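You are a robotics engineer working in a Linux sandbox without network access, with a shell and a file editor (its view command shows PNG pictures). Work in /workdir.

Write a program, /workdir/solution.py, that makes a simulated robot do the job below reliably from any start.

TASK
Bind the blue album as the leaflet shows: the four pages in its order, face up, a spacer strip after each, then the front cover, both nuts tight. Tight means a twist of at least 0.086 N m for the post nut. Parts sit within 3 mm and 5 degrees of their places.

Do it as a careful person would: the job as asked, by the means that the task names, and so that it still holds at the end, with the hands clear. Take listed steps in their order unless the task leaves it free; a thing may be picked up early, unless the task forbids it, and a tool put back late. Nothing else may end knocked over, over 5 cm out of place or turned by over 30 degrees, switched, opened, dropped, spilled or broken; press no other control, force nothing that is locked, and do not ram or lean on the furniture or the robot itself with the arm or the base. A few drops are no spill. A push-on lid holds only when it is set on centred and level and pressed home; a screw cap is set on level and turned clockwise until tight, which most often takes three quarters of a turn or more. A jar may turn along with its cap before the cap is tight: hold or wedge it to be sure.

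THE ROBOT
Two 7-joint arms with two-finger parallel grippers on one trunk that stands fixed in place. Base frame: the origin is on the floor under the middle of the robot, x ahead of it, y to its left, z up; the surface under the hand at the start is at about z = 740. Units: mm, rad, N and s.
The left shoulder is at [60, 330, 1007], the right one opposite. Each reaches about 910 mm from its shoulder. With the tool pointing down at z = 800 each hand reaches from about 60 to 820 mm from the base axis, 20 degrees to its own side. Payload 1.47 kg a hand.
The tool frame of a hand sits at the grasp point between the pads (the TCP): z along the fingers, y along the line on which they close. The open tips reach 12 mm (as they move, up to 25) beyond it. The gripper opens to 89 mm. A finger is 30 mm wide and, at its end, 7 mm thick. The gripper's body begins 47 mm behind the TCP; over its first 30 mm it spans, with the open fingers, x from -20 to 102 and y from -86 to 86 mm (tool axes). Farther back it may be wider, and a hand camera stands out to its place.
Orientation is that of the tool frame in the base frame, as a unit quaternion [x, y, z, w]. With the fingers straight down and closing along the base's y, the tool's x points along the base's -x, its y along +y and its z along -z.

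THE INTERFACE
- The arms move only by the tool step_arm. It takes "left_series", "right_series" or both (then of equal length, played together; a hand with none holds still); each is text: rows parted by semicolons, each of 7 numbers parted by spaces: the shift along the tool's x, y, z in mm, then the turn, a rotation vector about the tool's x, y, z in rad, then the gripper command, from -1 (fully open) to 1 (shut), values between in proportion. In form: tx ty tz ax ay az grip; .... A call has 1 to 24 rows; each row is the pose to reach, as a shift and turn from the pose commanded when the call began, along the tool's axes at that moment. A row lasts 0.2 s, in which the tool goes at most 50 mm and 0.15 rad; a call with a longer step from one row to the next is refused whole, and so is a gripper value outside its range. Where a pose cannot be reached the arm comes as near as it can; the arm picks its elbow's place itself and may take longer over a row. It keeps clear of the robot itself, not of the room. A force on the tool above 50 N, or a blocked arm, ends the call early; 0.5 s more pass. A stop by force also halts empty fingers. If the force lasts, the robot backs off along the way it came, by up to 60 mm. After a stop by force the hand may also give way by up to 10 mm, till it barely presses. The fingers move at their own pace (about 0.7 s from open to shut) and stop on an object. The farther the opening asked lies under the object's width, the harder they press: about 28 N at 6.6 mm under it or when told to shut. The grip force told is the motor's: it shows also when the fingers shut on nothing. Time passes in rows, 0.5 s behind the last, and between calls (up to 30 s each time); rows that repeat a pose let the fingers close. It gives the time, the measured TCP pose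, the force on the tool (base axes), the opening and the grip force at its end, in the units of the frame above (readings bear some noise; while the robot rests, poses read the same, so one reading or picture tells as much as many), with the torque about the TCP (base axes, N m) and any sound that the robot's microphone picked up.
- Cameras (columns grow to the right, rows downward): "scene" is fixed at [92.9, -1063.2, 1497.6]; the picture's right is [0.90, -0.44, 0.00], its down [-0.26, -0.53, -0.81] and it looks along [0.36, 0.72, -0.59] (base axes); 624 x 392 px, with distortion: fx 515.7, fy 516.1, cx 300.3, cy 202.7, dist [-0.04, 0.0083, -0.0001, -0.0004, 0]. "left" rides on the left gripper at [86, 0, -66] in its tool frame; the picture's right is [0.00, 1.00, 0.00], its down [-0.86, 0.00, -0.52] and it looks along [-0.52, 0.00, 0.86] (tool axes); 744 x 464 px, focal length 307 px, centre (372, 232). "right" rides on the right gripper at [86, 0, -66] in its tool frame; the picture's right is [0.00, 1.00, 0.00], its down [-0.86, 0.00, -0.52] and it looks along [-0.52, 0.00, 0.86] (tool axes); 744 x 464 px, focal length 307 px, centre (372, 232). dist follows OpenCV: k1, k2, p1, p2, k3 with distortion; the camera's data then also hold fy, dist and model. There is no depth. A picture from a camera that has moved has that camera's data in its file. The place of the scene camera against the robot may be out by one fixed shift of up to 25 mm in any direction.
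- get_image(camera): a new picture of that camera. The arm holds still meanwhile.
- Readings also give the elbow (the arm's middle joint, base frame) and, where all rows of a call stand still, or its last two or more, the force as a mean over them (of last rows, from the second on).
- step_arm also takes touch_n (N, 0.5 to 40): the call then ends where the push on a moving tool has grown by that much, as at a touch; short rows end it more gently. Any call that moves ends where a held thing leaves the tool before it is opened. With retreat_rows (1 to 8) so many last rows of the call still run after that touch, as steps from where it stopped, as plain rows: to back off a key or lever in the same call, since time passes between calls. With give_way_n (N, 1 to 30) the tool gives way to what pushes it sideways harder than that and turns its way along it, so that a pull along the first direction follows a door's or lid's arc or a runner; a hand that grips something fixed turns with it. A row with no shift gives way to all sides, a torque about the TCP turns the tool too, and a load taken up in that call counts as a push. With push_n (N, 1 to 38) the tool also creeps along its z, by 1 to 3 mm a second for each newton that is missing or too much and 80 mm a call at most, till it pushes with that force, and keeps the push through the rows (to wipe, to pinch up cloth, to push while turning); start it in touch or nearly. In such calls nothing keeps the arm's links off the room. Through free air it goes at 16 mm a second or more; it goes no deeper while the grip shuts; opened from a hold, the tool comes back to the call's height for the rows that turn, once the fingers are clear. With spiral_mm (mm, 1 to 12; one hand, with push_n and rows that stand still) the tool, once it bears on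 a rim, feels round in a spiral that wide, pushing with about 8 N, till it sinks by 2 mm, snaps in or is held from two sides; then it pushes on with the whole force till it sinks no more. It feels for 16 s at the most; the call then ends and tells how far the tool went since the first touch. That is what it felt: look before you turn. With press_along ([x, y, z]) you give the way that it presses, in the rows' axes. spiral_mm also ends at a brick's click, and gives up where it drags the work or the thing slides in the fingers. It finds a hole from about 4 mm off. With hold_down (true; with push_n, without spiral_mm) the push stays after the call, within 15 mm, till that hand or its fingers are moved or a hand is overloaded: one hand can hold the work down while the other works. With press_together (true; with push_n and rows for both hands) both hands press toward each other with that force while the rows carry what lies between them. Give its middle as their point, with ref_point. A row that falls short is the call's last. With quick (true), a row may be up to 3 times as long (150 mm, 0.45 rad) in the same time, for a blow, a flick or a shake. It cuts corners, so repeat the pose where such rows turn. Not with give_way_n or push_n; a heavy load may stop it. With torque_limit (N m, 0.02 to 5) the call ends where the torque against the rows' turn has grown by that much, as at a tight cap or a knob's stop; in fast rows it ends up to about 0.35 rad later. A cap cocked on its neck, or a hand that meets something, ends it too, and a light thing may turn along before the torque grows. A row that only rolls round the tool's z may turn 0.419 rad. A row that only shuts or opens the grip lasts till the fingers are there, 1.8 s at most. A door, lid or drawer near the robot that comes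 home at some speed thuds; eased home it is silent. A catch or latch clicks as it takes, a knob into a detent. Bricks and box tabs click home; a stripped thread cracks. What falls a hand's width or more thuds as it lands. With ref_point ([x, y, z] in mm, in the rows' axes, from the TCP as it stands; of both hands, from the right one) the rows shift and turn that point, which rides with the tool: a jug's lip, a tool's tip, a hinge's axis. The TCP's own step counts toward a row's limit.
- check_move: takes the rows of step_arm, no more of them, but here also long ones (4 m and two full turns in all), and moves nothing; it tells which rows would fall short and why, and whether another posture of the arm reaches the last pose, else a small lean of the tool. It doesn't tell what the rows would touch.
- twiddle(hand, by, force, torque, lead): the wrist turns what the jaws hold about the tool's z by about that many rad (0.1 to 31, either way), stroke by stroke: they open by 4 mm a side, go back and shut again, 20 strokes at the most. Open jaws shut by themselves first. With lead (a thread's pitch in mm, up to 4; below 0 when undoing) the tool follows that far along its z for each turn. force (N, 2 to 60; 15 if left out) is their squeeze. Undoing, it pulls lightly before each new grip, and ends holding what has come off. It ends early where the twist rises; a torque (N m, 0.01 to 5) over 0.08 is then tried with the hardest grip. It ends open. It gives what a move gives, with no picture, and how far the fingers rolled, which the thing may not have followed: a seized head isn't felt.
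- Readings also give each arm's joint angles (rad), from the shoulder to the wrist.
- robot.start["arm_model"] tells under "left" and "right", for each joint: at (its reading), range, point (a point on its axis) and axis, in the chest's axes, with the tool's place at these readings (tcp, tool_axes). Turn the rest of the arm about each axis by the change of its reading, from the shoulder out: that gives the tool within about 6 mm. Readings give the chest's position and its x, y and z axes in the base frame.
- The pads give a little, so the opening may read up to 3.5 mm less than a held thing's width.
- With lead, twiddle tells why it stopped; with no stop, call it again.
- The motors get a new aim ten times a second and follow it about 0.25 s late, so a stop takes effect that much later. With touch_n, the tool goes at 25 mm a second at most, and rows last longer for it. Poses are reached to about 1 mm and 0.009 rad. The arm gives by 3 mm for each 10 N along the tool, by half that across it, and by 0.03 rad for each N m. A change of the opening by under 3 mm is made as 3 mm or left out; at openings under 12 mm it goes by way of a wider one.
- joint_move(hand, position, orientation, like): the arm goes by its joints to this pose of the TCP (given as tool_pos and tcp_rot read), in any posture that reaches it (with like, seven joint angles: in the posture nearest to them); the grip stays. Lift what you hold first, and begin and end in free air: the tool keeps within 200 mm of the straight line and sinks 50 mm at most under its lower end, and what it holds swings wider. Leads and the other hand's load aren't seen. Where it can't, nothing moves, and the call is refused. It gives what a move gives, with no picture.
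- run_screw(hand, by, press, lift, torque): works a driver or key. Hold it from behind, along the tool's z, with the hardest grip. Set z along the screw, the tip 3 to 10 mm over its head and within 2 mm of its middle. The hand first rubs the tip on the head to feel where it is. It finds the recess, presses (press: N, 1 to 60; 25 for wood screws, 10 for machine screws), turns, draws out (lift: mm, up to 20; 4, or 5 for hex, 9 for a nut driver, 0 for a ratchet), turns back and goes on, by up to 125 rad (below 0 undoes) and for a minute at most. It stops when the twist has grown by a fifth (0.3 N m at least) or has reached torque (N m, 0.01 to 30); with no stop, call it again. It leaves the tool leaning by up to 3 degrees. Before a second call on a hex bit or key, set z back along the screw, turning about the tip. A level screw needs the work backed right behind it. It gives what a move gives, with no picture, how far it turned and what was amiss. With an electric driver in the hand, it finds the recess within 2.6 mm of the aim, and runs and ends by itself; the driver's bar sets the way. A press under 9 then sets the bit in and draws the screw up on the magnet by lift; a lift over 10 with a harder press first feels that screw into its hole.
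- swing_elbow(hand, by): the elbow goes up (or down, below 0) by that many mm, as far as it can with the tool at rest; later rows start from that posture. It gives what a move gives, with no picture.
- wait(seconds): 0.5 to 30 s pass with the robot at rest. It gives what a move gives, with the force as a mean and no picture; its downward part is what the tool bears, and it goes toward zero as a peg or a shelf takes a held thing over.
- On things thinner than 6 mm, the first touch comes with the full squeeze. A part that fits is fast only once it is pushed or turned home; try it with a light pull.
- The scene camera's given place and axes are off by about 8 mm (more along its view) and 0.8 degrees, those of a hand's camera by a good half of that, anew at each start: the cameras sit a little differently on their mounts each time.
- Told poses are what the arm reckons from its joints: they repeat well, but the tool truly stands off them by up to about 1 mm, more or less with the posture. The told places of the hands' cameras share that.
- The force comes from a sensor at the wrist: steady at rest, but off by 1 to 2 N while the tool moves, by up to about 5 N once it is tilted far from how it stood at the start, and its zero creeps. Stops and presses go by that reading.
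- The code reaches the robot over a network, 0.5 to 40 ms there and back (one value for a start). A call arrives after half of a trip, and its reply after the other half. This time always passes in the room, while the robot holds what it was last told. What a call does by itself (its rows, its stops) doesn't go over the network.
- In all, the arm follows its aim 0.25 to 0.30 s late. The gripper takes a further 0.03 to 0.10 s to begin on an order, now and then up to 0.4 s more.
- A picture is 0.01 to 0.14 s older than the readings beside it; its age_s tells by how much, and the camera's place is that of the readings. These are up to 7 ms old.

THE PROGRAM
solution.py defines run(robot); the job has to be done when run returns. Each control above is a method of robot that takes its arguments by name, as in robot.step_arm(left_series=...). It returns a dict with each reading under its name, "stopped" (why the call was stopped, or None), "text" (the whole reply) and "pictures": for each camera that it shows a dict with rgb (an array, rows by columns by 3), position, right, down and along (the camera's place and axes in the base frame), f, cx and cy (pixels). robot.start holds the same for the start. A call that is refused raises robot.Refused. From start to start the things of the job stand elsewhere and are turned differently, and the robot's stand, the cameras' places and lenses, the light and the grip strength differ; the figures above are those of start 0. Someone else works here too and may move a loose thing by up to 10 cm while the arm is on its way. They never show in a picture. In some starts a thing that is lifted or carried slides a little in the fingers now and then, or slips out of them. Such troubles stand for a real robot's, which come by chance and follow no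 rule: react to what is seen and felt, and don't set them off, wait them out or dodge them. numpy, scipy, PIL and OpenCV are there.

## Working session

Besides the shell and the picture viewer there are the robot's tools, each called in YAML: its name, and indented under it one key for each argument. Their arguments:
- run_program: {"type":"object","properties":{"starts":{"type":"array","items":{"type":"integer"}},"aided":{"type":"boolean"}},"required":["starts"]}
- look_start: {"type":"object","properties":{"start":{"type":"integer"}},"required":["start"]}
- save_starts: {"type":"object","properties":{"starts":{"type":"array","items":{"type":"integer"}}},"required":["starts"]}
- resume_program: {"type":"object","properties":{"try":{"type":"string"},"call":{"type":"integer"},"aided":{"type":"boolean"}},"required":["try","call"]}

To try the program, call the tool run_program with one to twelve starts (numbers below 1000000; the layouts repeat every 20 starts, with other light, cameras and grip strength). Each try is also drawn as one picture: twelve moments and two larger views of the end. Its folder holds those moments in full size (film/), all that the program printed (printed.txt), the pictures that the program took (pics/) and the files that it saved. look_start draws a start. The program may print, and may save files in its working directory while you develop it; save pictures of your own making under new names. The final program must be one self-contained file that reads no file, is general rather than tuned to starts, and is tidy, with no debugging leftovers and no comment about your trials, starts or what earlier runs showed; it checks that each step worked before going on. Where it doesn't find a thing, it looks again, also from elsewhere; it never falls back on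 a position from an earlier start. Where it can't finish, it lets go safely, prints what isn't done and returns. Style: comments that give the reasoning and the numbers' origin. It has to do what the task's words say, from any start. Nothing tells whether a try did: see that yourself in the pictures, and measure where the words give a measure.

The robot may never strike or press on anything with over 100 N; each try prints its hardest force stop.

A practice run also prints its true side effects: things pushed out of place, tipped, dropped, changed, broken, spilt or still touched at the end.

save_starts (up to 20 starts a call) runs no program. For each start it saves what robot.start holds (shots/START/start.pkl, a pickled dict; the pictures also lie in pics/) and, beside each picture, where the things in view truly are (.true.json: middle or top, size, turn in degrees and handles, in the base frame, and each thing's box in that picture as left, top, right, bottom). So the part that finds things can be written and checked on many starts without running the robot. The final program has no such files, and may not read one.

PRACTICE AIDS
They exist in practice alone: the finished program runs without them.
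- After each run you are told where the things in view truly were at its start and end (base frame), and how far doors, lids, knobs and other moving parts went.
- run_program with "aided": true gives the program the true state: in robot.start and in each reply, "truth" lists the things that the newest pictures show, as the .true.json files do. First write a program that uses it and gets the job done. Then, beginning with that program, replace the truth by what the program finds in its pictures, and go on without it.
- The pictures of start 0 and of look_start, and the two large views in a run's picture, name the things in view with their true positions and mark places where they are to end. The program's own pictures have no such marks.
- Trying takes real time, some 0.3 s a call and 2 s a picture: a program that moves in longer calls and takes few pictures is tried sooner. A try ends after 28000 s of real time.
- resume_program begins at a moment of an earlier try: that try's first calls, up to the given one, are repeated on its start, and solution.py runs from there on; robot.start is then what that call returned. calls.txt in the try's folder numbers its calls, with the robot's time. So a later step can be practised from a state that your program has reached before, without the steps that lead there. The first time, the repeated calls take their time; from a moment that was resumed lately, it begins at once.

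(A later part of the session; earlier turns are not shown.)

```bash
cd /workdir; head -330 src/p4_job.py
```

```text
# ---------------------------------------------------------------- calibration

# Views of the back cover: distance, then yaw, pitch and roll in degrees, then how far aside in
# the picture it lies; for the left hand. They differ widely, so that the camera's mount and the
# cover's place can be told apart. The last is taken from where the sheets are put on.
CALIBRATION_VIEWS = ((215, 0, 0, 0, -100), (200, 0, 0, 22, 0), (230, 0, -18, -15, 0),
                     (200, 120, 18, 0, -40), (200, 60, 10, 0, 60), (215, 0, 0, 0, 70))


def aim(target, away, yaw, pitch, roll, aside):
    """The hand's pose from which its camera sees the target point."""
    T = level(0, 0, 0, yaw) @ pose(turn=np.radians((roll, pitch, 0)))
    # The camera sits at (-86, 0, 66) in the upright hand and looks along (0.52, 0, -0.86).
    return shifted(T, *(target - apply(T, (-86 + 0.52 * away, aside, 66 - 0.86 * away))))


def calibrate(hand, rough):
    """Finds the camera's true mount, its colour cast and the back cover's pose, all together."""
    paper = grid(np.linspace(-52, 52, 5), np.linspace(-142, -12, 5)).reshape(-1, 3)
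    middle = rough @ pose(paper.mean(0))
    sightings = []
    for away, yaw, pitch, roll, aside in CALIBRATION_VIEWS:
        yaw, roll, aside = hand.side * np.array([yaw, roll, aside])
        hand.go(hand.within_reach(aim(middle[:3, 3], away, yaw, pitch, roll, aside)))
        view = hand.look()
        # Two uncalibrated cameras may differ by 15 mm in the height they see.
        guesses = [view.search(ENDPAPER, shifted(middle, z=z), 40, range(-9, 10, 3))[0][1]
                   for z in range(-18, 19, 6)]
        T, support = max((view.fit(ENDPAPER, T, (10, 10, 10, 5, 5, 5), (10, 6, 4, 3, 2, 2))
                          for T in guesses), key=lambda fit: fit[1])
        log('cal', round(support, 2), hand.joints)  #DBG
        if support > 0.93:
            sightings.append((view, T))
    if len(sightings) < 4:
        return False

    def misses(x):
        seen_as = [view.camera @ inv(pose(x[:3], x[3:6])) @ inv(view.camera) @ level(*x[6:])
                   for view, _ in sightings]
        return np.ravel([view.project(apply(A, paper)) - view.project(apply(T, paper))
                         for A, (view, T) in zip(seen_as, sightings)])

    best = least_squares(misses, [0] * 6 + [*rough[:3, 3], yaw_of(rough)])
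    log('CAL', hand.name, best.x[:3].round(2), np.degrees(best.x[3:6]).round(2), show(level(*best.x[6:])), best.fun.std().round(2))  #DBG
    if best.fun.std() > 1.1:   # px; the arm's own errors leave up to 0.9
        return False
    hand.mount = hand.mount @ pose(best.x[:3], best.x[3:6])
    hand.album = level(*best.x[6:])
    cream = np.median([view.colour(T, 0.8 * paper + 0.2 * paper.mean(0))
                       for view, T in sightings], 0) / COLOURS["cream"]
    hand.cast = hand.cast * cream / cream.mean()
    # What error is left in mount and arm cancels if the cover is measured once more from about
    # where the held parts will be measured.
    hand.go(hand.within_reach(hand.album @ level(10, -50, 115)))
    T, support = hand.look().fit(ENDPAPER, hand.album, (3, 3, 0.5, 0.5, 0.5, 2))
    log('near', round(support, 2), show(T))  #DBG
    hand.album = level(*T[:3, 3], yaw_of(T))
    return support > 0.85


# ---------------------------------------------------------------- the job

CLEAR = 110.0     # TCP height over the back cover at which finger tips and load pass the posts
PLAY = 14.0       # the fingers open 7 mm a side, which keeps them off most neighbours
NUT_SPARE = 4.0   # the tips stay this far above a nut's foot, so they never rub the cover
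TWIST = 0.15      # N m: well over the 0.086 asked for, and half of what the thread bears
ATTEMPTS = 12     # for each part
BOARD_MIDDLE = (-75, -68, 0)   # in the back cover's frame
WORK_AREA = (215, 460)         # how far from there a part can be: 10 cm beyond the outermost


class Binder:
    def __init__(self, robot):
        self.robot = robot
        self.hands = [Hand(robot, "left"), Hand(robot, "right")]
        self.loose = []   # (kind, pose) of the loose parts as last seen
        self.bound = []   # (kind, pose in the back cover's frame) of what is on the posts
        self.load = None  # (hand, kind, hold, the pose it was taken from) while a part is held

    # ------------------------------------------------------------ getting about

    def use(self, hand):
        """Clears the way for this hand and sees that its arm is in a good posture."""
        for other in self.hands:
            if other is not hand or not hand.elbow_is_out():
                other.park()

    def travel(self, hand, T, step=40.0):
        """To T, on a way above the posts; tells whether the hand got there."""
        clear = hand.album[2, 3] + CLEAR
        stopped = hand.go(hand.raised(max(clear, T[2, 3])), shifted(T, z=max(clear - T[2, 3], 0)),
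                          T, step=step)
        if stopped or not hand.is_at(T): log('TRAVEL', stopped, show(hand.pose), show(T), hand.joints)  #DBG
        return not stopped and hand.is_at(T)

    def look_at(self, hand, point, height, yaw=0):
        """A picture with this point well clear of the fingers; the TCP is height mm over it."""
        self.use(hand)
        hand.opening = FULL_OPENING
        self.travel(hand, hand.within_reach(level(*point, yaw) @ pose((10, 0, height))))
        return hand.look()

    # ------------------------------------------------------------ looking round

    def find_back_cover(self):
        """The back cover's rough pose, from an uncalibrated camera."""
        for hand, x, y in itertools.product(self.hands, (480, 400), (0, 180)):
            self.use(hand)
            hand.go(level(x, y * hand.side, 980))
            view = hand.look()
            # The board is 9 mm thick and lies on the surface at z = 740.
            for _, T in view.search(BACK, level(x + 40, y * hand.side, 749 + BACK_THICK), 220,
                                    range(0, 180, 4), count=3, cell=2):
                T, support = view.fit(ENDPAPER, T, (10, 10, 3, 1, 1, 5), (8, 6, 4, 3, 2, 2))
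                # The endpaper looks the same both ways round. Beside it, the end with the posts
                # is cover for 24 mm and the other for 6; the cover is bluer than the board.
                ends = [(A, view.colour(A, grid(range(-20, 21, 5), (-2, 2, 6))))
                        for A in (T, T @ level(0, -154, 0, 180))]
                log('back', round(support, 2), show(T), [e[1] for e in ends])  #DBG
                if support > 0.85 and all(rgb is not None for _, rgb in ends):
                    T, _ = max(ends, key=lambda end: end[1][2] / end[1][1])
                    return level(*T[:3, 3], yaw_of(T))
        raise Unfinished("the back cover wasn't found")

    def get_bearings(self):
        """Calibrates both hands and reads the leaflet; gives the pages in its order."""
        for hand in self.hands:
            hand.opening = FULL_OPENING
            hand.park()
        rough, order = self.find_back_cover(), None
        for hand in self.hands:
            self.use(hand)
            if not (calibrate(hand, rough) or calibrate(hand, rough)):
                raise Unfinished(f"the {hand.name} camera couldn't be calibrated")
            for aside in (0, 120, -120):
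                if not order:
                    # Tipped up far enough that the steps show above the fingers.
                    hand.go(hand.within_reach(pose(rough[:3, 3] + (10, aside - 70, 270),
                                                   (0, np.radians(-42), 0))))
                    order = read_leaflet(hand.look(), hand.album)
            self.scan(hand, hand.album[:3, 3] + (-160, 250 * hand.side - 68, 0))
        if not order:
            raise Unfinished("the leaflet couldn't be read")
        return order

    def is_loose(self, hand, kind, T):
        """Whether a part seen at T may be picked up: it is near the board, and not yet bound."""
        T = inv(hand.album) @ T
        if np.any(np.abs(apply(T, kind.middle) - BOARD_MIDDLE)[:2] > WORK_AREA):
            return False
        if kind is POST_NUT:   # one on a post may have taken the thread, and would lift the album
            return np.hypot(abs(T[0, 3]) - POST_X, T[1, 3]) > 9
        return not any(kind is other and distance(T, place) < 7 for other, place in self.bound)

    def note(self, hand, seen):
        """Enters parts in the list of loose ones, in place of what it said about them."""
        seen = [(kind, T) for kind, T in seen if self.is_loose(hand, kind, T)]
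        log('seen', [(k.colour, show(T)) for k, T in seen])  #DBG
        self.loose = seen + [(kind, T) for kind, T in self.loose if not any(
            kind is other and (kind.is_sheet or distance(T, U) < 17) for other, U in seen)]
        return seen

    def scan(self, hand, point, yaw=0):
        """Looks over the board round a point."""
        centre = level(*point[:2], hand.album[2, 3] - BACK_THICK)
        view = self.look_at(hand, centre[:3, 3], 205, yaw)
        seen = find_lying(view, centre, 290)
        # What shows in the album's place is its top, seen as if it lay lower.
        self.note(hand, [(kind, T) for kind, T in seen if np.any(
            np.abs(apply(inv(hand.album) @ T, kind.middle) - (0, -68, 0))[:2] > (58, 80))])

    def find_fallen(self, hand, kind, point):
        """Looks for a part that left the fingers over this point, and may lie on other things."""
        centre = level(*point[:2], hand.album[2, 3] - BACK_THICK)
        for yaw in (0, 90, 45):
            view = self.look_at(hand, centre[:3, 3], 215, yaw * hand.side)
            for heights in ((0, 12), (26, 40, 54, 66)):
                seen = self.note(hand, find_askew(view, kind, centre, heights))
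                if any(np.linalg.norm((apply(T, kind.middle) - point)[:2]) < 70 for _, T in seen):
                    return

    def recall(self, kind):
        """Takes a part of this kind off the list; looks over the whole board if there is none."""
        lookouts = [(hand, x, y, yaw) for x, y, yaw in
                    ((-160, 250, 0), (-40, 330, 0), (-120, 70, 0), (-20, 160, 0), (-250, 330, 0),
                     (-250, 120, 0), (-80, 130, 90), (-80, 330, 90)) for hand in self.hands]
        while not any(other is kind for other, _ in self.loose):
            if not lookouts:
                raise Unfinished(f"no {kind.name} was found")
            hand, x, y, yaw = lookouts.pop(0)
            self.scan(hand, hand.album[:3, 3] + (x, y * hand.side - 68, 0), yaw * hand.side)
        # The highest goes first: one that has fallen on other things is in their way.
        index = max((T[2, 3] // 5 if T[2, 3] > self.hands[0].album[2, 3] + kind.thick else 0, -n)
                    for n, (other, T) in enumerate(self.loose) if other is kind)[1]
        return self.loose.pop(-index)[1]

    # ------------------------------------------------------------ picking up

    def obstacles(self, hand):
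        """Points on the tops of the posts, of the stack and of the loose parts."""
        posts = np.vstack([circle(x, 0, 3, POST_HEIGHT)[:, :3] for x in (-POST_X, POST_X)])
        things = self.loose + [(kind, hand.album @ place) for kind, place in self.bound]
        return np.vstack([apply(hand.album, posts)] + [apply(T, kind.top) for kind, T in things])

    def plan(self, kind, T, place):
        """The hand that suits both the part at T and a place, the part's pose, and the hold.

        A strip or nut looks the same when turned, so its pose is turned to suit the wrist.
        Gives None if no arm reaches both.
        """
        options = []
        # Leaning about the line of closing draws the wrist back, which lengthens the reach.
        for hand, lean, turn, along in itertools.product(
                self.hands, (0,) if kind is POST_NUT else (0, 7, 14),
                range(0, 360, {SPACER: 180, POST_NUT: 30}.get(kind, 60)),
                (0, -20, 20) if kind is SPACER else (0,)):
            turned = level(0, 0, 0, turn)
            part, handle = (T, kind.handle @ turned) if kind.is_sheet else (T @ turned, kind.handle)
            hold = handle @ leaning(lean, along)
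            ends = part @ hold, hand.album @ place @ hold
            if all(hand.suits(shifted(E, z=hand.album[2, 3] + CLEAR - E[2, 3])) for E in ends):
                cost = (clashes(ends[0], kind.width + PLAY, self.obstacles(hand)) // 3, abs(along),
                        lean, -hand.side * T[1, 3], sum(abs(hand.unwound(E)) for E in ends))
                options.append((cost, hand, part, hold))
        if options: log('cost', min(o[0] for o in options))  #DBG
        return min(options, key=lambda option: option[0])[1:] if options else None

    def free_spot(self, kind):
        """A place for a small part on the board's near side: clear, and in both arms' reach."""
        album, taken = self.hands[0].album, self.obstacles(self.hands[0])[:, :2]
        spots = [pose((-160, y, kind.thick - BACK_THICK)) for y in range(-300, 170, 20)]
        return max((spot for spot in spots if abs((album @ spot)[1, 3]) < 220), key=lambda spot:
                   np.linalg.norm(taken - (album @ spot)[:2, 3], axis=1).min())

    def fetch(self, kind, place):
        """One try at picking up a part of this kind; tells whether it is in the hand."""
        T = self.recall(kind)
        plan = self.plan(kind, T, place)
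        if plan:
            return self.pick_up(kind, *plan)
        # One arm lays it within reach of the other.
        spot = self.free_spot(kind)
        plan = not kind.is_sheet and self.plan(kind, T, spot)
        log('NOTE relay', kind.name, show(T))  #DBG
        if plan and self.pick_up(kind, *plan):
            hand = plan[0]
            self.find_fallen(hand, kind, self.set_down(hand.album @ spot))
        return False

    def pick_up(self, kind, hand, T, hold):
        log('FETCH', kind.name, hand.name, show(T), 'hold', show(hold))  #DBG
        self.use(hand)
        point = apply(T, kind.middle)
        # Two looks on the way down, as someone may move the part meanwhile.
        for height, opening in ((85, FULL_OPENING), (22, kind.width + PLAY)):
            hand.opening = opening
            over = shifted(T @ hold, z=height)
            if not (self.travel(hand, over) if height > 50 else hand.settle(over)):
                log('NOTE not there', show(over), show(hand.pose))  #DBG
                self.loose.append((kind, T))
                hand.park()
                return False
            askew = tilt_of(T) > 1.5 or T[2, 3] > hand.album[2, 3] + kind.thick
            T = kind.confirm(hand.look(), T, (5, 4, 4) if askew else (5, 1, 1))
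            if T is None or not self.is_loose(hand, kind, T):
                self.scan(hand, point)
                return False
        if self.grasp(hand, kind, T @ hold):
            self.load = hand, kind, inv(T) @ hand.pose, T
            self.lift()
            return True
        self.open_and_rise(hand, kind)
        self.find_fallen(hand, kind, point)
        return False

    def grasp(self, hand, kind, grasp):
        """Goes down till the tips touch, for the deepest hold, and shuts; tells whether it holds."""
        hand.go(grasp @ pose((0, 0, 7)), step=8, touch_n=4)
        if kind is POST_NUT:
            hand.settle(grasp @ pose((0, 0, NUT_SPARE)))
        else:
            hand.go(grasp @ pose((0, 0, -4)), step=2, touch_n=3)
        log('down', show(inv(grasp) @ hand.pose), hand.force)  #DBG
        # Standing on a page beside the part is no harm; higher up, the tips are on the part.
        if (inv(grasp) @ hand.pose)[2, 3] > 5.5:
            return False
        hand.grip(0)
        log('grip', hand.width, show(inv(grasp) @ hand.pose), hand.force)  #DBG
        return hand.holds(kind.width)

    def lift(self):
        """Levels the held part about its highest corner, so none of it sinks, and lifts it."""
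        hand, kind, hold, T = self.load
        for other, U in self.loose:
            # A sheet fits under a nut's head and would tip it over, so it is drawn clear first.
            nut = apply(inv(T), U[:3, 3])[:2]
            gap = np.clip(nut, *kind.corners[[0, -1], :2]) - nut
            if other is POST_NUT and kind.is_sheet and 0 < np.linalg.norm(gap) < 17:
                log('NOTE draw clear', gap)  #DBG
                T = T @ pose((*gap * (17 / np.linalg.norm(gap) - 1), 0))
                hand.go(T @ hold, step=3)
        corner = max(kind.corners, key=lambda corner: apply(T, corner)[2])
        flat = level(*apply(T, corner), yaw_of(T)) @ pose(-corner) @ hold
        clear = max(hand.album[2, 3] + CLEAR, flat[2, 3] + 20)
        if hand.holds(kind.width):
            hand.go(flat, shifted(flat, z=clear - flat[2, 3]), step=20)

    def measure_hold(self):
        """Looks how the part sits in the fingers now; tells whether it is there and was seen."""
        hand, kind, hold, origin = self.load
        if not hand.holds(kind.width):
            return False
        # A part that slides goes down, or along the pads.
        shifts = [(x, 0, z) for x in (0, -2.5, 2.5) for z in (0, -2.5, -5)]
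        T, support = kind.locate(hand.look(), hand.pose @ inv(hold), (1.5, 2, 3), shifts)
        log('in hand', [round(support, 2)], show(inv(T) @ hand.pose), 'was', show(hold))  #DBG
        if support > 0.55:
            self.load = hand, kind, inv(T) @ hand.pose, origin
        return support > 0.55

    def open_and_rise(self, hand, kind):
        hand.grip(kind.width + PLAY)
        self.load = None
        hand.go(hand.raised(max(hand.album[2, 3] + CLEAR, hand.pose[2, 3] + 30)), step=20)

    def set_down(self, T=None):
        """Lays the held part at T, or where it came from; gives the point where it left the hand."""
        hand, kind, hold, origin = self.load
```

```bash
cd /workdir; tail -n +331 src/p4_job.py
```

```text
        if hand.holds(kind.width):
            self.travel(hand, shifted((origin if T is None else T) @ hold, z=15), step=25)
        if hand.holds(kind.width):
            hand.lower(hand.pose[2, 3] - 20, step=2, touch_n=3)
        point = apply(hand.pose @ inv(hold), kind.middle)
        self.open_and_rise(hand, kind)
        return point

    # ------------------------------------------------------------ putting on

    def over_posts(self, place):
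        """Brings the held part 2.5 mm over the posts' tips; tells whether it is there."""
        hand, kind, hold, _ = self.load
        seat = hand.album @ place
        above = shifted(seat, z=POST_HEIGHT + kind.thick + 2.5 - place[2, 3])
        if not (hand.holds(kind.width) and self.travel(hand, shifted(above, z=18) @ hold, step=25)
                and self.measure_hold()):
            return False
        now = self.load[2]
        # Far askew in the fingers, the part would bring the hand down on the posts.
        if distance(now, hold) > 10 or tilt_of(now @ inv(hold)) > 7:
            return False
        return hand.settle(above @ now, inv(now)[:3, 3])

    def depth(self):
        """How far the held part's underside, at the posts, is below their tips."""
        hand, kind, hold, _ = self.load
        return hand.album[2, 3] + POST_HEIGHT + kind.thick - (hand.pose @ inv(hold))[2, 3]

    def work_down(self, depth, step, touch_n):
        """Lowers the held part to this depth, rubbing where it catches; tells whether it did."""
        hand, kind, _, _ = self.load
        for radius in (0, 1.0, 1.0, 1.5, 2.0):
            if radius:
                hand.rub(radius)
            if not hand.holds(kind.width):
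                return False
            if self.depth() < depth - 1.5:
                hand.lower(hand.pose[2, 3] - (depth - self.depth()), step, touch_n)
            log('work', radius, round(depth, 1), round(self.depth(), 1), show(inv(hand.album) @ hand.pose @ inv(self.load[2])), hand.force)  #DBG
            if self.depth() > depth - 1.5:
                return hand.holds(kind.width)
        return False

    def thread(self, place):
        """Lowers the held sheet or strip over the posts; tells whether it came down on the stack."""
        hand, kind, _, _ = self.load
        full = POST_HEIGHT + kind.thick - place[2, 3]
        for _ in range(3):
            if not self.over_posts(place):
                return False
            # Slowly past the tips and the seam 8 mm under them; the holes clear by 0.7 mm. A sheet
            # that catches may tilt in the fingers before much is felt, so the camera checks.
            entered = self.work_down(min(11, full - 1), step=1.2, touch_n=2.5)
            if self.measure_hold() and entered and self.depth() > 8.5:
                if self.work_down(full - 1.5, step=4, touch_n=4):
                    hand.lower(hand.pose[2, 3] - (full + 2 - self.depth()), step=1.5, touch_n=2.5)
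                    log('seat', round(self.depth() - full, 1), hand.force)  #DBG
                    return True
        return False

    def stack_height(self):
        return sum(kind.thick for kind, _ in self.bound if kind is not POST_NUT)

    def lies_on_stack(self, hand, kind, place):
        """Looks whether a sheet or strip is on both posts, with no corner standing up."""
        seat = hand.album @ place
        T = kind.confirm(self.look_at(hand, apply(seat, kind.middle), 125), seat, (1, 2, 1))
        if T is None:
            return False
        off = inv(seat) @ T
        log('seated?', show(off))  #DBG
        # Its holes let it lie 0.7 mm and 1.2 degrees off, and the camera errs by up to 2 mm.
        return (np.hypot(*off[:2, 3]) < 2.8 and abs(yaw_of(off)) < 3
                and -5 < apply(off, kind.corners)[:, 2].max() < 3.5)

    def add(self, kind):
        """Puts a sheet or strip on the posts, whatever slips on the way."""
        place = pose((0, 0, self.stack_height() + kind.thick))
        for _ in range(ATTEMPTS):
            if not self.fetch(kind, place):
                continue
            hand = self.load[0]
            if self.thread(place):
                point = apply(hand.album @ place, kind.middle)
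                self.open_and_rise(hand, kind)
            else:
                point = self.set_down()
            # One that slipped over the posts may have landed right by itself.
            if self.lies_on_stack(hand, kind, place):
                self.bound.append((kind, place))
                return
            log('FALLEN', kind.name, point)  #DBG
            self.find_fallen(hand, kind, point)
        raise Unfinished(f"the {kind.name} couldn't be put on")

    # ------------------------------------------------------------ the nuts

    def start_nut(self, place):
        """Sets the held nut on its post; tells whether the post has entered it."""
        hand = self.load[0]
        # Unscrewed, a nut takes in 2.5 mm of the post.
        if not (self.over_posts(place) and self.work_down(3, step=1, touch_n=3)):
            return False
        hand.lower(hand.pose[2, 3] - 3, step=1, touch_n=3)
        log('nut on', round(self.depth(), 1), hand.force)  #DBG
        return hand.holds(POST_NUT.width)

    def reach_round(self, hand, place, height):
        """Brings the open fingers round the nut that stands this far over its place."""
        hand.opening = POST_NUT.width + PLAY
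        grasp = hand.album @ place @ POST_NUT.handle @ pose((0, 0, height + NUT_SPARE + TIP))
        return (self.travel(hand, shifted(grasp, z=20)) and hand.settle(shifted(grasp, z=20))
                and hand.lower(grasp[2, 3], step=3, touch_n=4))

    def tighten(self, hand, place):
        """Turns the nut between the fingers; tells whether it came tight.

        It is tight when the twist is reached and a second try turns it no further. The thread
        has a pitch of 1 mm and takes 38 rad; past 50 the tips would near the cover.
        """
        self.load, rolled = None, 0
        for _ in range(6):
            reply = hand.read(self.robot.twiddle(hand=hand.name, by=22, torque=TWIST, lead=1.0))
            log('twiddled', hand.width, show(inv(hand.album @ place) @ hand.pose))  #DBG
            hand.opening = POST_NUT.width + PLAY
            rolled += reply["fingers rolled"]
            if hand.width < POST_NUT.width or rolled > 50:   # it ends 8 mm wider than what it held
                return False
            if "twist" in (reply["stopped"] or "") and reply["fingers rolled"] < 0.2:
                return True
            # The strokes leave the hand a little askew.
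            hand.settle(level(*apply(hand.album, place[:3, 3])[:2], hand.pose[2, 3],
                              yaw_of(hand.pose)))
        return False

    def nut_height(self, hand, place):
        """How far over its place a nut stands on this post; None if none is there."""
        seat = apply(hand.album, place[:3, 3])
        view = self.look_at(hand, seat - (0, 20, 0), 110)
        T = POST_NUT.confirm(view, pose(seat + (0, 0, 2)), (3, 3, 0))
        if T is None:
            return None
        # Its size tells the distance poorly; better is where the line of sight meets the post.
        sight, to_seat = T[:3, 3] - view.camera[:3, 3], seat - view.camera[:3, 3]
        off = sight * (to_seat[:2] @ sight[:2]) / (sight[:2] @ sight[:2]) - to_seat
        log('seated? nut', off)  #DBG
        return max(off[2], 0) if np.hypot(*off[:2]) < 3 and -5 < off[2] < 10 else None

    def fasten(self, x):
        """Sees to it that a tight nut is on the post at x, whatever slips on the way."""
        place = pose((x, 0, self.stack_height() + POST_NUT.thick))
        near = max(self.hands, key=lambda hand: hand.side * hand.album[1, 3])
        height = self.nut_height(near, place)
        for _ in range(ATTEMPTS):
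            if height is not None:
                hand = near
                ready = self.reach_round(hand, place, height)
            elif self.fetch(POST_NUT, place):
                hand = self.load[0]
                ready = self.start_nut(place)
            else:
                continue
            tight = ready and self.tighten(hand, place)
            if self.load:
                point = self.set_down()
            else:
                point = apply(hand.album, place[:3, 3])
                self.open_and_rise(hand, POST_NUT)
            height = self.nut_height(hand, place)
            if height is None:
                log('FALLEN post nut', point)  #DBG
                self.find_fallen(hand, POST_NUT, point)
            elif tight and height < 3.5:   # unscrewed it stands 5.5 mm higher
                self.bound.append((POST_NUT, place))
                return
        raise Unfinished("a post nut couldn't be screwed tight")

    # ------------------------------------------------------------ the whole

    def bind(self):
        for page in self.get_bearings():
            self.add(page)
            self.add(SPACER)
        self.add(FRONT)
        # The second nut may ease the first, so that is tried once more.
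        for x in (POST_X, -POST_X, POST_X):
            self.fasten(x)

    def clear_away(self):
        if self.load:
            self.set_down()
        for hand in self.hands:
            hand.park()


def run(robot):
    binder = Binder(robot)
    try:
        binder.bind()
        print("The album is bound and both nuts are tight.")
    except Unfinished as trouble:
        print("Not done:", trouble, "- on the posts so far:", [kind.name for kind, _ in binder.bound])
    binder.clear_away()
```

```bash
cd /workdir; for d in runs/019_*; do echo $d; grep -A14 'FETCH post nut' $d/dbg.txt | grep -E 'in hand|work|nut on|FETCH' | cut -c1-150; done | head -150
```

```text
runs/019_start53
[271 p67 392s] FETCH post nut right 446.12 -114.32 765.42 y-0.00 t0.02 hold 0.00 0.00 9.50 y0.00 t0.00
[285 p70 410s] in hand [0.81] 0.05 0.41 14.08 y-0.00 t0.41 was 0.44 -0.08 14.03 y-0.00 t0.42
[288 p70 413s] work 0 3 -0.4 31.99 0.31 76.37 y0.31 t0.07 [-0.1  0.2  0.6]
[290 p70 420s] work 1.0 3 2.4 31.19 -0.12 73.57 y0.31 t0.10 [-0.3  0.   0.3]
[291 p70 421s] nut on 2.4 [-0.1  0.1  0.5]
[309 p72 597s] FETCH post nut left 447.32 113.37 765.60 y-0.00 t0.03 hold 0.00 0.00 9.50 y0.00 t0.00
[324 p75 612s] in hand [0.92] 0.30 -0.01 13.39 y0.11 t0.29 was 0.18 0.26 13.39 y0.11 t0.30
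[327 p75 616s] work 0 3 -0.4 -31.75 -0.11 76.41 y-0.00 t0.07 [ 0.8 -0.9  0.6]
[329 p75 622s] work 1.0 3 2.3 -32.45 0.19 73.71 y-0.00 t0.07 [ 0.6 -1.6  0.9]
[330 p75 623s] nut on 2.3 [ 0.1 -1.3  0.5]
runs/019_start54
[265 p67 395s] FETCH post nut right 399.45 -14.21 766.26 y-0.00 t0.03 hold 0.00 0.00 9.50 y0.00 t0.00
[278 p70 412s] in hand [0.83] 0.36 0.65 13.62 y0.11 t0.17 was 0.12 -0.25 13.74 y0.11 t0.15
[280 p70 415s] work 0 3 -0.3 32.16 0.34 76.31 y0.06 t0.07 [ 0.1 -0.6  0.3]
[282 p70 421s] work 1.0 3 0.9 31.71 -0.51 75.11 y0.06 t0.26 [ 0.1 -0.5 -0.9]
[283 p70 426s] work 1.0 3 1.9 32.01 0.19 74.11 y0.06 t0.26 [-0.2 -1.3 -2.8]
[304 p72 612s] FETCH post nut left 397.11 214.71 766.02 y-0.00 t0.03 hold 0.00 0.00 9.50 y0.00 t0.00
[322 p75 630s] in hand [0.92] 0.75 0.12 14.13 y-0.23 t0.12 was 0.26 0.27 13.70 y-0.23 t0.14
[325 p75 633s] work 0 3 -0.6 -31.42 -0.30 76.63 y-0.11 t0.40 [-0.1  0.3 -0.1]
[327 p75 639s] work 1.0 3 0.5 -32.15 0.07 75.54 y-0.11 t0.56 [-1.1  0.2 -0.7]
[328 p75 644s] work 1.0 3 2.2 -32.65 0.20 73.84 y-0.11 t0.47 [-3.3 -0.1 -0.3]
runs/019_start55
[247 p63 346s] FETCH post nut right 446.23 -63.57 765.05 y-0.00 t0.02 hold 0.00 0.00 9.50 y0.00 t0.00
[267 p66 370s] in hand [0.96] 0.05 0.11 12.80 y0.11 t0.19 was 0.00 0.71 13.44 y0.11 t0.22
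[270 p66 374s] work 0 3 -0.6 32.18 0.45 76.56 y0.41 t0.07 [ 0.5 -0.9  1.5]
[271 p66 379s] work 1.0 3 2.2 31.65 0.30 73.76 y0.29 t0.21 [ 0.6 -2.1 -0.7]
[272 p66 381s] nut on 2.2 [ 0.6 -1.3  1.2]
[295 p68 568s] FETCH post nut left 446.74 163.65 765.24 y-0.00 t0.03 hold 0.00 0.00 9.50 y0.00 t0.00
[306 p71 579s] in hand [0.94] -0.27 0.75 13.93 y-0.11 t0.12 was -0.39 0.86 13.82 y-0.11 t0.13
[308 p71 582s] work 0 3 0.0 -31.78 0.02 75.97 y-0.08 t0.06 [-0.2  0.  -0.1]
[309 p71 587s] work 1.0 3 1.8 -32.31 0.25 74.17 y-0.08 t0.20 [-1.8  0.9 -1.6]
[310 p71 588s] nut on 2.3 [-0.5  0.  -0.7]
runs/019_start56
[246 p63 354s] FETCH post nut right 445.40 -114.42 765.42 y-0.00 t0.03 hold 0.00 0.00 9.50 y0.00 t0.00
[258 p66 371s] in hand [0.85] 0.20 0.37 14.35 y-0.11 t0.29 was 0.17 -0.05 13.74 y-0.11 t0.28
[266 p66 380s] work 0 3 0.3 31.83 0.53 75.66 y0.04 t0.16 [ 0.   0.  -0.7]
[267 p66 385s] work 1.0 3 2.7 31.80 -0.07 73.26 y0.04 t0.24 [-1.5 -2.8 -1.9]
[268 p66 386s] nut on 2.7 [-0.2 -1.  -0.8]
[285 p68 574s] FETCH post nut left 447.01 114.13 765.94 y-0.00 t0.04 hold 0.00 0.00 9.50 y0.00 t0.00
[301 p71 590s] in hand [0.81] -0.29 0.21 13.15 y-0.11 t0.27 was -0.46 0.15 12.58 y-0.11 t0.28
[306 p71 596s] work 0 3 0.3 -32.81 -0.58 75.69 y0.30 t0.21 [ 0.2 -0.1  0.4]
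[307 p71 601s] work 1.0 3 2.5 -33.01 0.02 73.49 y0.30 t0.21 [ 0.1 -0.6 -0.8]
[308 p71 602s] nut on 2.5 [ 0.3 -0.2  0.2]
runs/019_start57
[253 p63 365s] FETCH post nut right 446.26 -114.29 765.35 y-0.00 t0.03 hold 0.00 0.00 9.50 y0.00 t0.00
[274 p66 390s] in hand [0.96] 0.44 0.34 13.06 y-0.00 t0.28 was 0.20 -0.39 13.07 y-0.00 t0.26
[280 p66 397s] work 0 3 -0.5 32.37 -0.31 76.54 y-0.09 t0.22 [ 0.2 -0.4  0.6]
[282 p66 403s] work 1.0 3 -0.0 31.87 -0.11 76.04 y-0.09 t0.22 [0.  0.  0.3]
[283 p66 408s] work 1.0 3 2.3 31.97 0.19 73.74 y-0.09 t0.22 [-0.8  0.2 -1.5]
[309 p68 601s] FETCH post nut left 447.98 114.12 765.74 y-0.00 t0.04 hold 0.00 0.00 9.50 y0.00 t0.00
[320 p71 612s] in hand [0.9] 0.72 -0.03 13.21 y0.00 t0.19 was 0.45 -0.46 13.23 y0.00 t0.18
[323 p71 616s] work 0 3 -0.3 -31.68 0.41 76.33 y-0.05 t0.28 [-0.5 -1.2  0.2]
[325 p71 622s] work 1.0 3 0.4 -32.08 0.21 75.63 y-0.05 t0.28 [-0.6 -1.1 -0.4]
[326 p71 627s] work 1.0 3 2.3 -31.98 0.21 73.73 y-0.05 t0.28 [-0.5 -1.5 -1.9]
runs/019_start58
[270 p67 403s] FETCH post nut right 396.12 -63.68 764.99 y-0.00 t0.03 hold 0.00 0.00 9.50 y0.00 t0.00
[286 p70 423s] in hand [0.96] 0.24 -0.48 13.05 y-0.23 t0.27 was 0.02 -0.19 13.09 y-0.23 t0.26
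[289 p70 427s] work 0 3 0.6 31.61 0.11 75.40 y-0.07 t0.07 [-0.9 -0.3  0.3]
[290 p70 432s] work 1.0 3 2.0 31.21 0.58 74.00 y-0.07 t0.09 [-0.9 -0.3 -1.8]
[291 p70 433s] nut on 2.3 [-0.7  0.   0.6]
[311 p72 616s] FETCH post nut left 396.55 163.23 765.86 y-0.00 t0.04 hold 0.00 0.00 9.50 y0.00 t0.00
[324 p75 629s] in hand [0.92] 0.41 0.64 13.72 y-0.34 t0.20 was 0.47 0.39 13.41 y-0.34 t0.20
[328 p75 633s] work 0 3 -0.5 -32.23 -0.07 76.54 y0.05 t0.38 [ 0.2 -0.3  0.3]
[330 p75 640s] work 1.0 3 1.9 -32.83 0.46 74.14 y0.05 t0.28 [-0.2 -0.8  0.4]
[331 p75 641s] nut on 1.9 [ 0.1 -0.7  0.2]
runs/019_start59
[245 p63 357s] FETCH post nut right 496.70 -113.81 764.93 y-0.00 t0.03 hold 0.00 0.00 9.50 y0.00 t0.00
[259 p66 376s] in hand [1.0] -0.49 -0.83 13.81 y-0.00 t0.26 was -0.26 0.43 13.70 y-0.00 t0.27
[261 p66 379s] work 0 3 -0.7 32.15 0.24 76.72 y0.09 t0.04 [ 0.1 -0.2  0.6]
[263 p66 385s] work 1.0 3 0.8 31.55 0.14 75.22 y0.09 t0.04 [-0.5 -0.3  0.1]
[264 p66 390s] work 1.0 3 1.9 32.05 0.44 74.12 y0.09 t0.04 [ 0.  -0.7 -2. ]
[285 p68 579s] FETCH post nut left 496.72 114.09 765.77 y-0.00 t0.04 hold 0.00 0.00 9.50 y0.00 t0.00
[296 p71 590s] in hand [0.88] 0.78 0.04 13.04 y0.11 t0.15 was 0.27 0.02 13.02 y0.11 t0.14
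[299 p71 594s] work 0 3 -0.8 -31.41 -0.08 76.77 y-0.05 t0.16 [ 0.5 -0.2  0.4]
[301 p71 600s] work 1.0 3 0.0 -32.23 0.37 75.98 y-0.05 t0.26 [ 0.4 -0.2  0. ]
[302 p71 605s] work 1.0 3 1.6 -32.06 -0.16 74.38 y-0.05 t0.35 [-1.8 -0.3 -0.9]
runs/019_start64
[247 p66 363s] FETCH post nut left 545.65 -64.37 764.61 y-0.00 t0.03 hold 0.00 0.00 9.50 y0.00 t0.00
[262 p69 380s] in hand [0.92] 0.06 0.00 12.74 y0.00 t0.06 was -0.49 0.03 12.16 y0.00 t0.05
[265 p69 384s] work 0 3 0.7 32.20 -0.33 75.25 y0.11 t0.26 [0.4 0.1 1.4]
[267 p69 390s] work 1.0 3 0.5 32.42 0.37 75.45 y0.23 t0.37 [-0.2  1.9  7.5]
[269 p69 396s] work 1.0 3 0.4 33.13 -0.73 75.55 y0.11 t0.37 [0.3 0.2 1.6]
[294 p71 608s] FETCH post nut left 546.38 164.48 766.50 y-0.00 t0.04 hold 0.00 0.00 9.50 y0.00 t0.00
[307 p74 621s] in hand [0.96] -0.24 0.03 13.56 y0.11 t0.40 was 0.12 0.22 13.59 y0.11 t0.39
[309 p74 624s] work 0 3 -0.4 -32.04 -0.11 76.44 y-0.35 t0.05 [-0.3  0.2  0.6]
[311 p74 630s] work 1.0 3 2.0 -32.67 0.16 74.04 y-0.35 t0.14 [-3.9  0.5  2.8]
[312 p74 632s] nut on 2.0 [-0.5 -0.5  1. ]
runs/019_start66
[252 p63 370s] FETCH post nut right 444.68 -114.74 766.41 y-0.00 t0.02 hold 0.00 0.00 9.50 y0.00 t0.00
[259 p66 379s] FETCH post nut right 365.40 -83.47 766.50 y-0.00 t0.00 hold 0.00 0.00 9.50 y0.00 t0.00
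[272 p69 398s] in hand [0.96] -0.30 0.11 13.29 y-0.23 t0.33 was -0.19 0.15 13.15 y-0.23 t0.32
[274 p69 401s] work 0 3 0.4 31.70 -0.17 75.64 y-0.08 t0.30 [-0.1  0.2  0.2]
[275 p69 406s] work 1.0 3 1.8 31.70 0.33 74.24 y-0.08 t0.30 [ 0.  -0.4 -2. ]
[276 p69 408s] nut on 2.0 [0.3 0.1 0.3]
[296 p71 585s] FETCH post nut left 446.00 110.64 766.63 y-0.00 t0.04 hold 0.00 0.00 9.50 y0.00 t0.00
[307 p74 596s] in hand [0.98] 0.89 0.14 13.88 y-0.11 t0.40 was 0.40 0.11 13.69 y-0.11 t0.38
[310 p74 600s] work 0 3 -0.9 -32.00 -0.19 76.91 y0.09 t0.06 [ 0.2 -1.   0.3]
[312 p74 606s] work 1.0 3 -0.8 -31.63 0.71 76.81 y0.09 t0.12 [ 0.2 -0.6  1. ]
[314 p74 612s] work 1.0 3 -0.8 -31.73 0.81 76.81 y0.09 t0.12 [ 0.1 -0.6  1.1]
[326 p76 636s] FETCH post nut left 445.92 110.66 769.52 y0.00 t0.01 hold 0.00 0.00 9.50 y0.00 t0.00
[346 p79 656s] in hand [0.92] 0.50 0.12 14.16 y0.34 t0.11 was 0.55 0.26 13.99 y0.34 t0.11
[348 p79 659s] work 0 3 -1.1 -31.43 -0.05 77.13 y-0.02 t0.05 [ 0.  -1.   0.1]
[350 p79 665s] work 1.0 3 1.7 -31.93 0.47 74.33 y-0.02 t0.14 [ 0.  -1.1 -3.1]
[351 p79 667s] nut on 2.3 [-0.1 -0.3 -0.3]
runs/019_start71
[246 p63 380s] FETCH post nut right 495.73 -215.11 765.11 y-0.00 t0.04 hold 0.00 0.00 9.50 y0.00 t0.00
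[262 p66 399s] in hand [0.9] -0.16 0.24 13.54 y0.34 t0.30 was -0.26 -0.34 13.49 y0.34 t0.31
[265 p66 402s] work 0 3 -0.4 31.92 0.11 76.44 y-0.11 t0.06 [0.1 0.4 0.3]
[267 p66 409s] work 1.0 3 -0.4 31.72 0.18 76.44 y-0.11 t0.08 [0.1 0.3 1.2]
[269 p66 415s] work 1.0 3 -0.2 31.72 0.88 76.24 y-0.11 t0.08 [-0.3  0.6  1. ]
[296 p68 610s] FETCH post nut left 496.38 14.11 767.48 y-0.00 t0.03 hold 0.00 0.00 9.50 y0.00 t0.00
[311 p71 629s] in hand [0.98] -0.51 0.70 13.60 y-0.11 t0.29 was -0.37 -0.22 13.66 y-0.11 t0.29
[314 p71 633s] work 0 3 0.0 -32.20 -0.29 75.99 y-0.15 t0.06 [-1.3  0.2  0.8]
[316 p71 640s] work 1.0 3 1.9 -32.87 -0.27 74.09 y-0.15 t0.21 [-2.1 -0.4 -0.6]
[317 p71 641s] nut on 2.0 [-1.3 -0.3  0.3]
```

```bash
cd /workdir; cat mkstate.py src/state.py | cut -c1-400; cat src/x.py; cat dev.py; cat summ.py
```

```text
import sys
from dev import *
D=load(sys.argv[1])
open('/workdir/src/state.py','w').write('STATE='+repr({k:[np.array(a).tolist() for a in v] for k,v in D['hands'].items()})+'''
def restore(b):
    for h in b.hands: h.mount,h.cast,h.album=map(np.array,STATE[h.name])
''')
STATE={'left': [[[0.9999975277539537, -0.0003222098722961239, -0.0022001515354485423, -0.03878011319821606], [0.000306988773009128, 0.9999760436921878, -0.0069150415481694155, 0.9056092586910424], [0.002202326922595284, 0.0069143490306649855, 0.9999736704201807, -0.09623677347383702], [0.0, 0.0, 0.0, 1.0]], [1.0004010496893392, 0.9989390203460327, 1.0006599299646282], [[0.9999977336115539, 0.00212
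def restore(b):
    for h in b.hands: h.mount,h.cast,h.album=map(np.array,STATE[h.name])
def _run(robot):
    b=Binder(robot);restore(b)
    hand=b.hands[1];b.use(hand);hand.opening=FULL_OPENING
    p=np.array([439,-156,760.])
    for yaw,pitch,away in ((0,-20,190),(-50,-20,190),(-100,-20,190),(-150,-15,190),(30,-20,190),(0,10,170)):
        T=aim(p,away,yaw,pitch,0,0)
        T=shifted(T,z=max(0,860-T[2,3]))
        b.travel(hand,T);hand.look()
import pickle,sys,glob,json,time
exec(open('/workdir/src/p1_vision.py').read());exec(open('/workdir/src/p2_parts.py').read());log=print
def told(p):
    T=np.eye(4);R=np.array([p['right'],p['down'],p['along']]).T;u,_,v=np.linalg.svd(R);T[:3,:3]=u@v;T[:3,3]=p['position'];return T
NOM=np.eye(4);a=np.radians(31.14);NOM[:3,:3]=np.array([[0,1,0],[-np.cos(a),0,-np.sin(a)],[-np.sin(a),0,np.cos(a)]]).T;NOM[:3,3]=[86.3,0,-66.1]
def mkview(l,mount):
    c=told(l['pic']);return View(l['pic'],c@mount,c@inv(NOM),l['w'])
def draw(v,items,scale=2):
    im=v.rgb.copy();im[v.free==0]=im[v.free==0]*.7+np.array([0,0,70])
    im=cv2.resize(im.astype('u1'),None,fx=scale,fy=scale,interpolation=cv2.INTER_CUBIC)
    for m,T in items:
        sh,px,ac,off,tr=v.edges(m,T,2)
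        for p,o,t in zip(px,off,tr):
            cv2.circle(im,tuple(np.rint((p+.5)*scale-.5).astype(int).tolist()),1,(0,255,0) if abs(o)<1 and t>.5 else (255,0,0),-1)
    return im
def sheet(ims,cols,out='/workdir/v/a.png'):
    h=max(i.shape[0] for i in ims);w=max(i.shape[1] for i in ims);M=np.zeros((h*((len(ims)+cols-1)//cols),w*cols,3),'u1')
    for k,i in enumerate(ims): M[k//cols*h:k//cols*h+i.shape[0],k%cols*w:k%cols*w+i.shape[1]]=i
    cv2.imwrite(out,M[...,::-1])
def show(T): return '%.2f %.2f %.2f yaw %.2f tilt %.2f'%(*T[:3,3],yaw_of(T),tilt_of(T))
def lview(l,mount=None):
    c=l['camera'] if mount is None else l['camera']@inv(l['mount'])@mount
    return View(dict(rgb=l['rgb'],f=307.1,cx=372,cy=232),c,l['tool'],l['w'])
def truth(s):
    f=sorted(glob.glob(f'/workdir/shots/{s%20}/pics/*scene*.true.json'))[0];return json.load(open(f))
def load(run):
    f=glob.glob(f'/workdir/runs/{run}*/log.pkl')[0];D=pickle.load(open(f,'rb'))
    for l in D['log']: l['rgb']=cv2.imdecode(l['png'],1)
    return D
import sys,re,glob
for d in sorted(sum((glob.glob(f'/workdir/runs/{a}*') for a in sys.argv[1:] if a!='-a'),[])):
    print('==',d.split('/')[-1], open(d+'/printed.txt').read().strip()[-110:])
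    last=''
    for l in open(d+'/dbg.txt'):
        l=l.rstrip()
        if 'FETCH' in l:
            last=l
            if 'post nut' in l and '-n' in sys.argv: break
        w=l.split()
        odd=any(k in l for k in ('FALLEN','REFUSED','TRAVEL','NOTE')) or ('STOP' in l and 'twist' not in l)
        if 'confirm' in l:
            s=float(re.search(r'confirm \D+([\d.]+)',l).group(1)); odd|=s<0.75 or 'False' in l
        if 'CAL ' in l: odd|=float(w[-1])>0.7
        if ' cal ' in l: odd|=float(w[4])<0.95
        if 'in hand' in l:
            odd|=float(w[5][1:-1])<0.75 or float(w[10][1:])>2.5 or max(abs(float(w[6+i])-float(w[12+i])) for i in range(3))>1.8
        if ' work ' in l: odd|=float(w[4])>1.2
        if odd: print('  ',l[:170],'|',' '.join(last.split()[4:7]))
```

```bash
cd /workdir; cat > o4.py <<'E'
import glob,re,sys,numpy as np,collections
R=collections.defaultdict(list)
for d in sorted(sum((glob.glob(f'runs/{a}*') for a in sys.argv[1:]),[])):
    cur=None;ws=[]
    def flush():
        if cur and ws:
            first=[w for w in ws if w[1]==ws[0][1]]
            ent=[w for w in first if w[2]>w[1]-1.5]
            if ent: R[cur].append((len(first),)+tuple(ent[0][3:]))
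    for l in open(d+'/dbg.txt'):
        w=l.replace('[',' ').replace(']',' ').split()
        if 'FETCH' in l:
            flush();ws=[];cur=(w[5] if w[5]!='page' else 'page',w[6]); hy=float(w[-2][1:])
        elif w[3]=='work':
            x=float(w[7]); 
            if cur[0]=='nut': x=x-32*np.sign(x)
            ws.append((float(w[4]),float(w[5]),float(w[6]),x,float(w[8]),float(w[10][1:]),float(w[12]),float(w[13])))
    flush()
np.set_printoptions(precision=2,suppress=True)
for k,v in sorted(R.items()):
    v=np.array(v);r=v[v[:,0]>1]
    print(k,len(v),'first-time',(v[:,0]==1).sum(),'mean',v.mean(0),'sd',v.std(0),'| rubbed mean',r.mean(0) if len(r) else '')
E
python3 o4.py 018 019
```

```text
('cover', 'left') 14 first-time 9 mean [ 1.36 -0.1   0.18 -0.06  0.14 -0.22] sd [0.48 0.25 0.35 0.16 0.37 0.42] | rubbed mean [ 2.   -0.2   0.35  0.05  0.14 -0.44]
('cover', 'right') 1 first-time 1 mean [ 1.    0.63  0.   -0.25 -0.3   0.2 ] sd [0. 0. 0. 0. 0. 0.] | rubbed mean 
('nut', 'left') 14 first-time 1 mean [ 2.5  -0.47  0.16 -0.03 -1.26 -0.29] sd [0.98 0.39 0.2  0.15 1.37 0.85] | rubbed mean [ 2.62 -0.48  0.16 -0.03 -1.38 -0.28]
('nut', 'right') 9 first-time 0 mean [ 2.56 -0.38  0.26  0.05 -0.68 -0.98] sd [0.68 0.37 0.22 0.15 1.   0.95] | rubbed mean [ 2.56 -0.38  0.26  0.05 -0.68 -0.98]
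('page', 'left') 24 first-time 12 mean [ 1.5   0.09 -0.02 -0.07  0.08 -0.15] sd [0.5  0.53 0.48 0.2  0.38 0.3 ] | rubbed mean [ 2.   -0.01  0.05 -0.03  0.16 -0.17]
('page', 'right') 24 first-time 16 mean [ 1.38 -0.09  0.11 -0.    0.06 -0.14] sd [0.56 0.4  0.44 0.18 0.22 0.33] | rubbed mean [ 2.12 -0.07  0.33 -0.03  0.03 -0.36]
('strip', 'left') 24 first-time 14 mean [ 1.42  0.01  0.03 -0.03  0.05 -0.15] sd [0.49 0.34 0.35 0.16 0.37 0.37] | rubbed mean [ 2.   -0.04  0.01 -0.05 -0.07 -0.26]
('strip', 'right') 24 first-time 15 mean [ 1.38  0.09  0.11 -0.03  0.   -0.03] sd [0.48 0.34 0.48 0.16 0.23 0.2 ] | rubbed mean [ 2.   -0.06  0.36 -0.02  0.01  0.01]
```

```bash
cd /workdir; grep -H 'FALLEN' runs/01[0-9]*/dbg.txt | cut -c1-140; ls runs | tr '\n' ' '; cat runs/019_start53/*.txt 2>/dev/null | head -5; ls runs/019_start53
```

```text
runs/017_start40/dbg.txt:[318 p77 740s] FALLEN post nut [552.36  17.73 821.45]
runs/017_start40/dbg.txt:[347 p82 804s] FALLEN post nut [553.06  18.4  822.22]
runs/017_start40/dbg.txt:[370 p85 832s] FALLEN post nut [612.16  18.88 827.18]
runs/017_start40/dbg.txt:[392 p89 854s] FALLEN post nut [620.5   17.68 837.75]
runs/017_start40/dbg.txt:[408 p92 872s] FALLEN post nut [621.72  17.59 825.8 ]
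runs/017_start40/dbg.txt:[424 p95 890s] FALLEN post nut [624.34  12.26 833.57]
runs/017_start40/dbg.txt:[442 p98 911s] FALLEN post nut [622.2   15.98 824.85]
runs/017_start40/dbg.txt:[462 p101 932s] FALLEN post nut [622.56  17.33 830.43]
runs/017_start40/dbg.txt:[485 p104 956s] FALLEN post nut [622.63  18.14 825.84]
runs/017_start40/dbg.txt:[520 p109 1034s] FALLEN post nut [553.06  18.4  822.22]
runs/017_start40/dbg.txt:[546 p114 1090s] FALLEN post nut [553.06  18.4  822.22]
runs/017_start40/dbg.txt:[576 p119 1141s] FALLEN post nut [553.06  18.4  822.22]
runs/017_start41/dbg.txt:[272 p67 497s] FALLEN post nut [616.06  19.48 822.8 ]
runs/017_start41/dbg.txt:[293 p71 534s] FALLEN post nut [620.82  19.26 837.4 ]
runs/017_start41/dbg.txt:[315 p75 557s] FALLEN post nut [631.41  18.72 830.77]
runs/017_start41/dbg.txt:[337 p79 579s] FALLEN post nut [631.91  17.11 831.33]
runs/017_start41/dbg.txt:[356 p83 599s] FALLEN post nut [635.64  14.79 829.04]
runs/017_start41/dbg.txt:[375 p87 618s] FALLEN post nut [637.25  14.07 828.7 ]
runs/017_start41/dbg.txt:[394 p91 638s] FALLEN post nut [639.13  11.22 829.51]
runs/017_start41/dbg.txt:[411 p95 655s] FALLEN post nut [640.64   9.12 830.72]
runs/017_start41/dbg.txt:[430 p99 675s] FALLEN post nut [643.34   6.88 829.23]
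runs/017_start41/dbg.txt:[450 p103 696s] FALLEN post nut [646.36   4.35 829.24]
runs/017_start41/dbg.txt:[469 p107 716s] FALLEN post nut [649.94   1.35 830.01]
runs/017_start41/dbg.txt:[487 p111 735s] FALLEN post nut [650.5    0.51 829.4 ]
runs/017_start42/dbg.txt:[277 p64 415s] FALLEN front cover [534.93 -49.67 804.77]
runs/017_start42/dbg.txt:[337 p76 653s] FALLEN post nut [565.62  17.46 821.09]
runs/017_start42/dbg.txt:[356 p80 685s] FALLEN post nut [566.56  18.75 830.53]
runs/017_start42/dbg.txt:[389 p87 723s] FALLEN post nut [450.61  57.09 820.65]
runs/017_start42/dbg.txt:[415 p92 765s] FALLEN post nut [567.03  18.28 820.77]
runs/017_start45/dbg.txt:[323 p77 734s] FALLEN post nut [453.18 168.11 821.15]
runs/017_start45/dbg.txt:[354 p82 814s] FALLEN post nut [453.18 168.11 821.15]
runs/017_start45/dbg.txt:[386 p87 860s] FALLEN post nut [453.18 168.11 821.15]
runs/017_start47/dbg.txt:[231 p60 333s] FALLEN front cover [322.47   0.22 838.14]
runs/017_start47/dbg.txt:[269 p68 387s] FALLEN post nut [ 396.83 -113.08  849.06]
runs/017_start47/dbg.txt:[299 p74 543s] FALLEN post nut [516.57  67.93 820.85]
runs/017_start47/dbg.txt:[321 p78 581s] FALLEN post nut [519.75  67.53 839.23]
runs/017_start47/dbg.txt:[343 p82 604s] FALLEN post nut [531.17  67.06 830.7 ]
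runs/017_start47/dbg.txt:[365 p86 626s] FALLEN post nut [532.38  66.84 829.42]
runs/017_start47/dbg.txt:[379 p89 641s] FALLEN post nut [516.27  66.87 851.03]
runs/017_start47/dbg.txt:[398 p93 660s] FALLEN post nut [524.07  65.43 829.24]
runs/017_start47/dbg.txt:[415 p97 678s] FALLEN post nut [524.08  65.41 829.28]
runs/017_start47/dbg.txt:[433 p101 698s] FALLEN post nut [524.31  65.87 830.02]
runs/017_start47/dbg.txt:[451 p105 717s] FALLEN post nut [525.27  66.23 829.58]
runs/017_start47/dbg.txt:[468 p109 734s] FALLEN post nut [524.7   65.1  837.36]
runs/017_start47/dbg.txt:[489 p113 755s] FALLEN post nut [530.36  63.22 832.15]
runs/017_start49/dbg.txt:[277 p67 546s] FALLEN post nut [516.37  68.57 820.75]
runs/017_start49/dbg.txt:[303 p71 584s] FALLEN post nut [516.53  67.25 837.24]
runs/017_start49/dbg.txt:[325 p76 617s] FALLEN post nut [516.76  68.09 821.26]
runs/017_start49/dbg.txt:[343 p80 634s] FALLEN post nut [518.57  69.63 840.73]
runs/017_start49/dbg.txt:[364 p84 655s] FALLEN post nut [527.9   70.06 834.25]
runs/017_start49/dbg.txt:[397 p89 711s] FALLEN post nut [516.76  68.09 821.26]
runs/017_start49/dbg.txt:[418 p93 731s] FALLEN post nut [519.91  67.58 842.3 ]
runs/017_start49/dbg.txt:[440 p97 752s] FALLEN post nut [533.47  69.17 842.2 ]
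runs/017_start49/dbg.txt:[459 p101 772s] FALLEN post nut [539.4   71.43 833.91]
runs/017_start49/dbg.txt:[487 p105 818s] FALLEN post nut [543.66  71.98 830.65]
runs/017_start49/dbg.txt:[516 p109 866s] FALLEN post nut [548.5   70.94 832.61]
runs/017_start49/dbg.txt:[544 p114 909s] FALLEN post nut [516.76  68.09 821.26]
runs/018_start50/dbg.txt:[245 p62 362s] FALLEN front cover [634.61   0.78 805.97]
runs/018_start50/dbg.txt:[270 p68 395s] FALLEN front cover [634.61   0.78 805.97]
runs/018_start50/dbg.txt:[291 p74 423s] FALLEN front cover [634.61   0.78 805.97]
runs/019_start53/dbg.txt:[198 p50 290s] FALLEN teal page [425.35 157.97 837.98]
runs/019_start54/dbg.txt:[136 p40 208s] FALLEN black page [ 490.34 -114.9   830.32]
runs/019_start58/dbg.txt:[155 p40 243s] FALLEN black page [ 490.21 -163.68  826.73]
runs/019_start66/dbg.txt:[324 p75 634s] FALLEN post nut [445.89 110.85 766.12]
002_start6 003_start0 004_start1 005_start1 006_start1 007_start0 007_start11 007_start14 007_start18 007_start4 007_start6 008_start4 009_start11 009_start4 009_start5 010_start4 011_start4 012_start4 013_start4 014_start4 015_start22 015_start25 015_start31 016_start22 017_start40 017_start41 017_start42 017_start43 017_start45 017_start47 017_start48 017_start49 018_start50 018_start52 019_start53 019_start54 019_start55 019_start56 019_start57 019_start58 019_start59 019_start64 019_start66 019_start71 1 2.4 s step_arm
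2 6.5 s joint_move
3 8.4 s step_arm
4 12.8 s joint_move
5 15.5 s step_arm
calls.txt
dbg.txt
film
film.png
log.pkl
pics
printed.txt
solution.py
```

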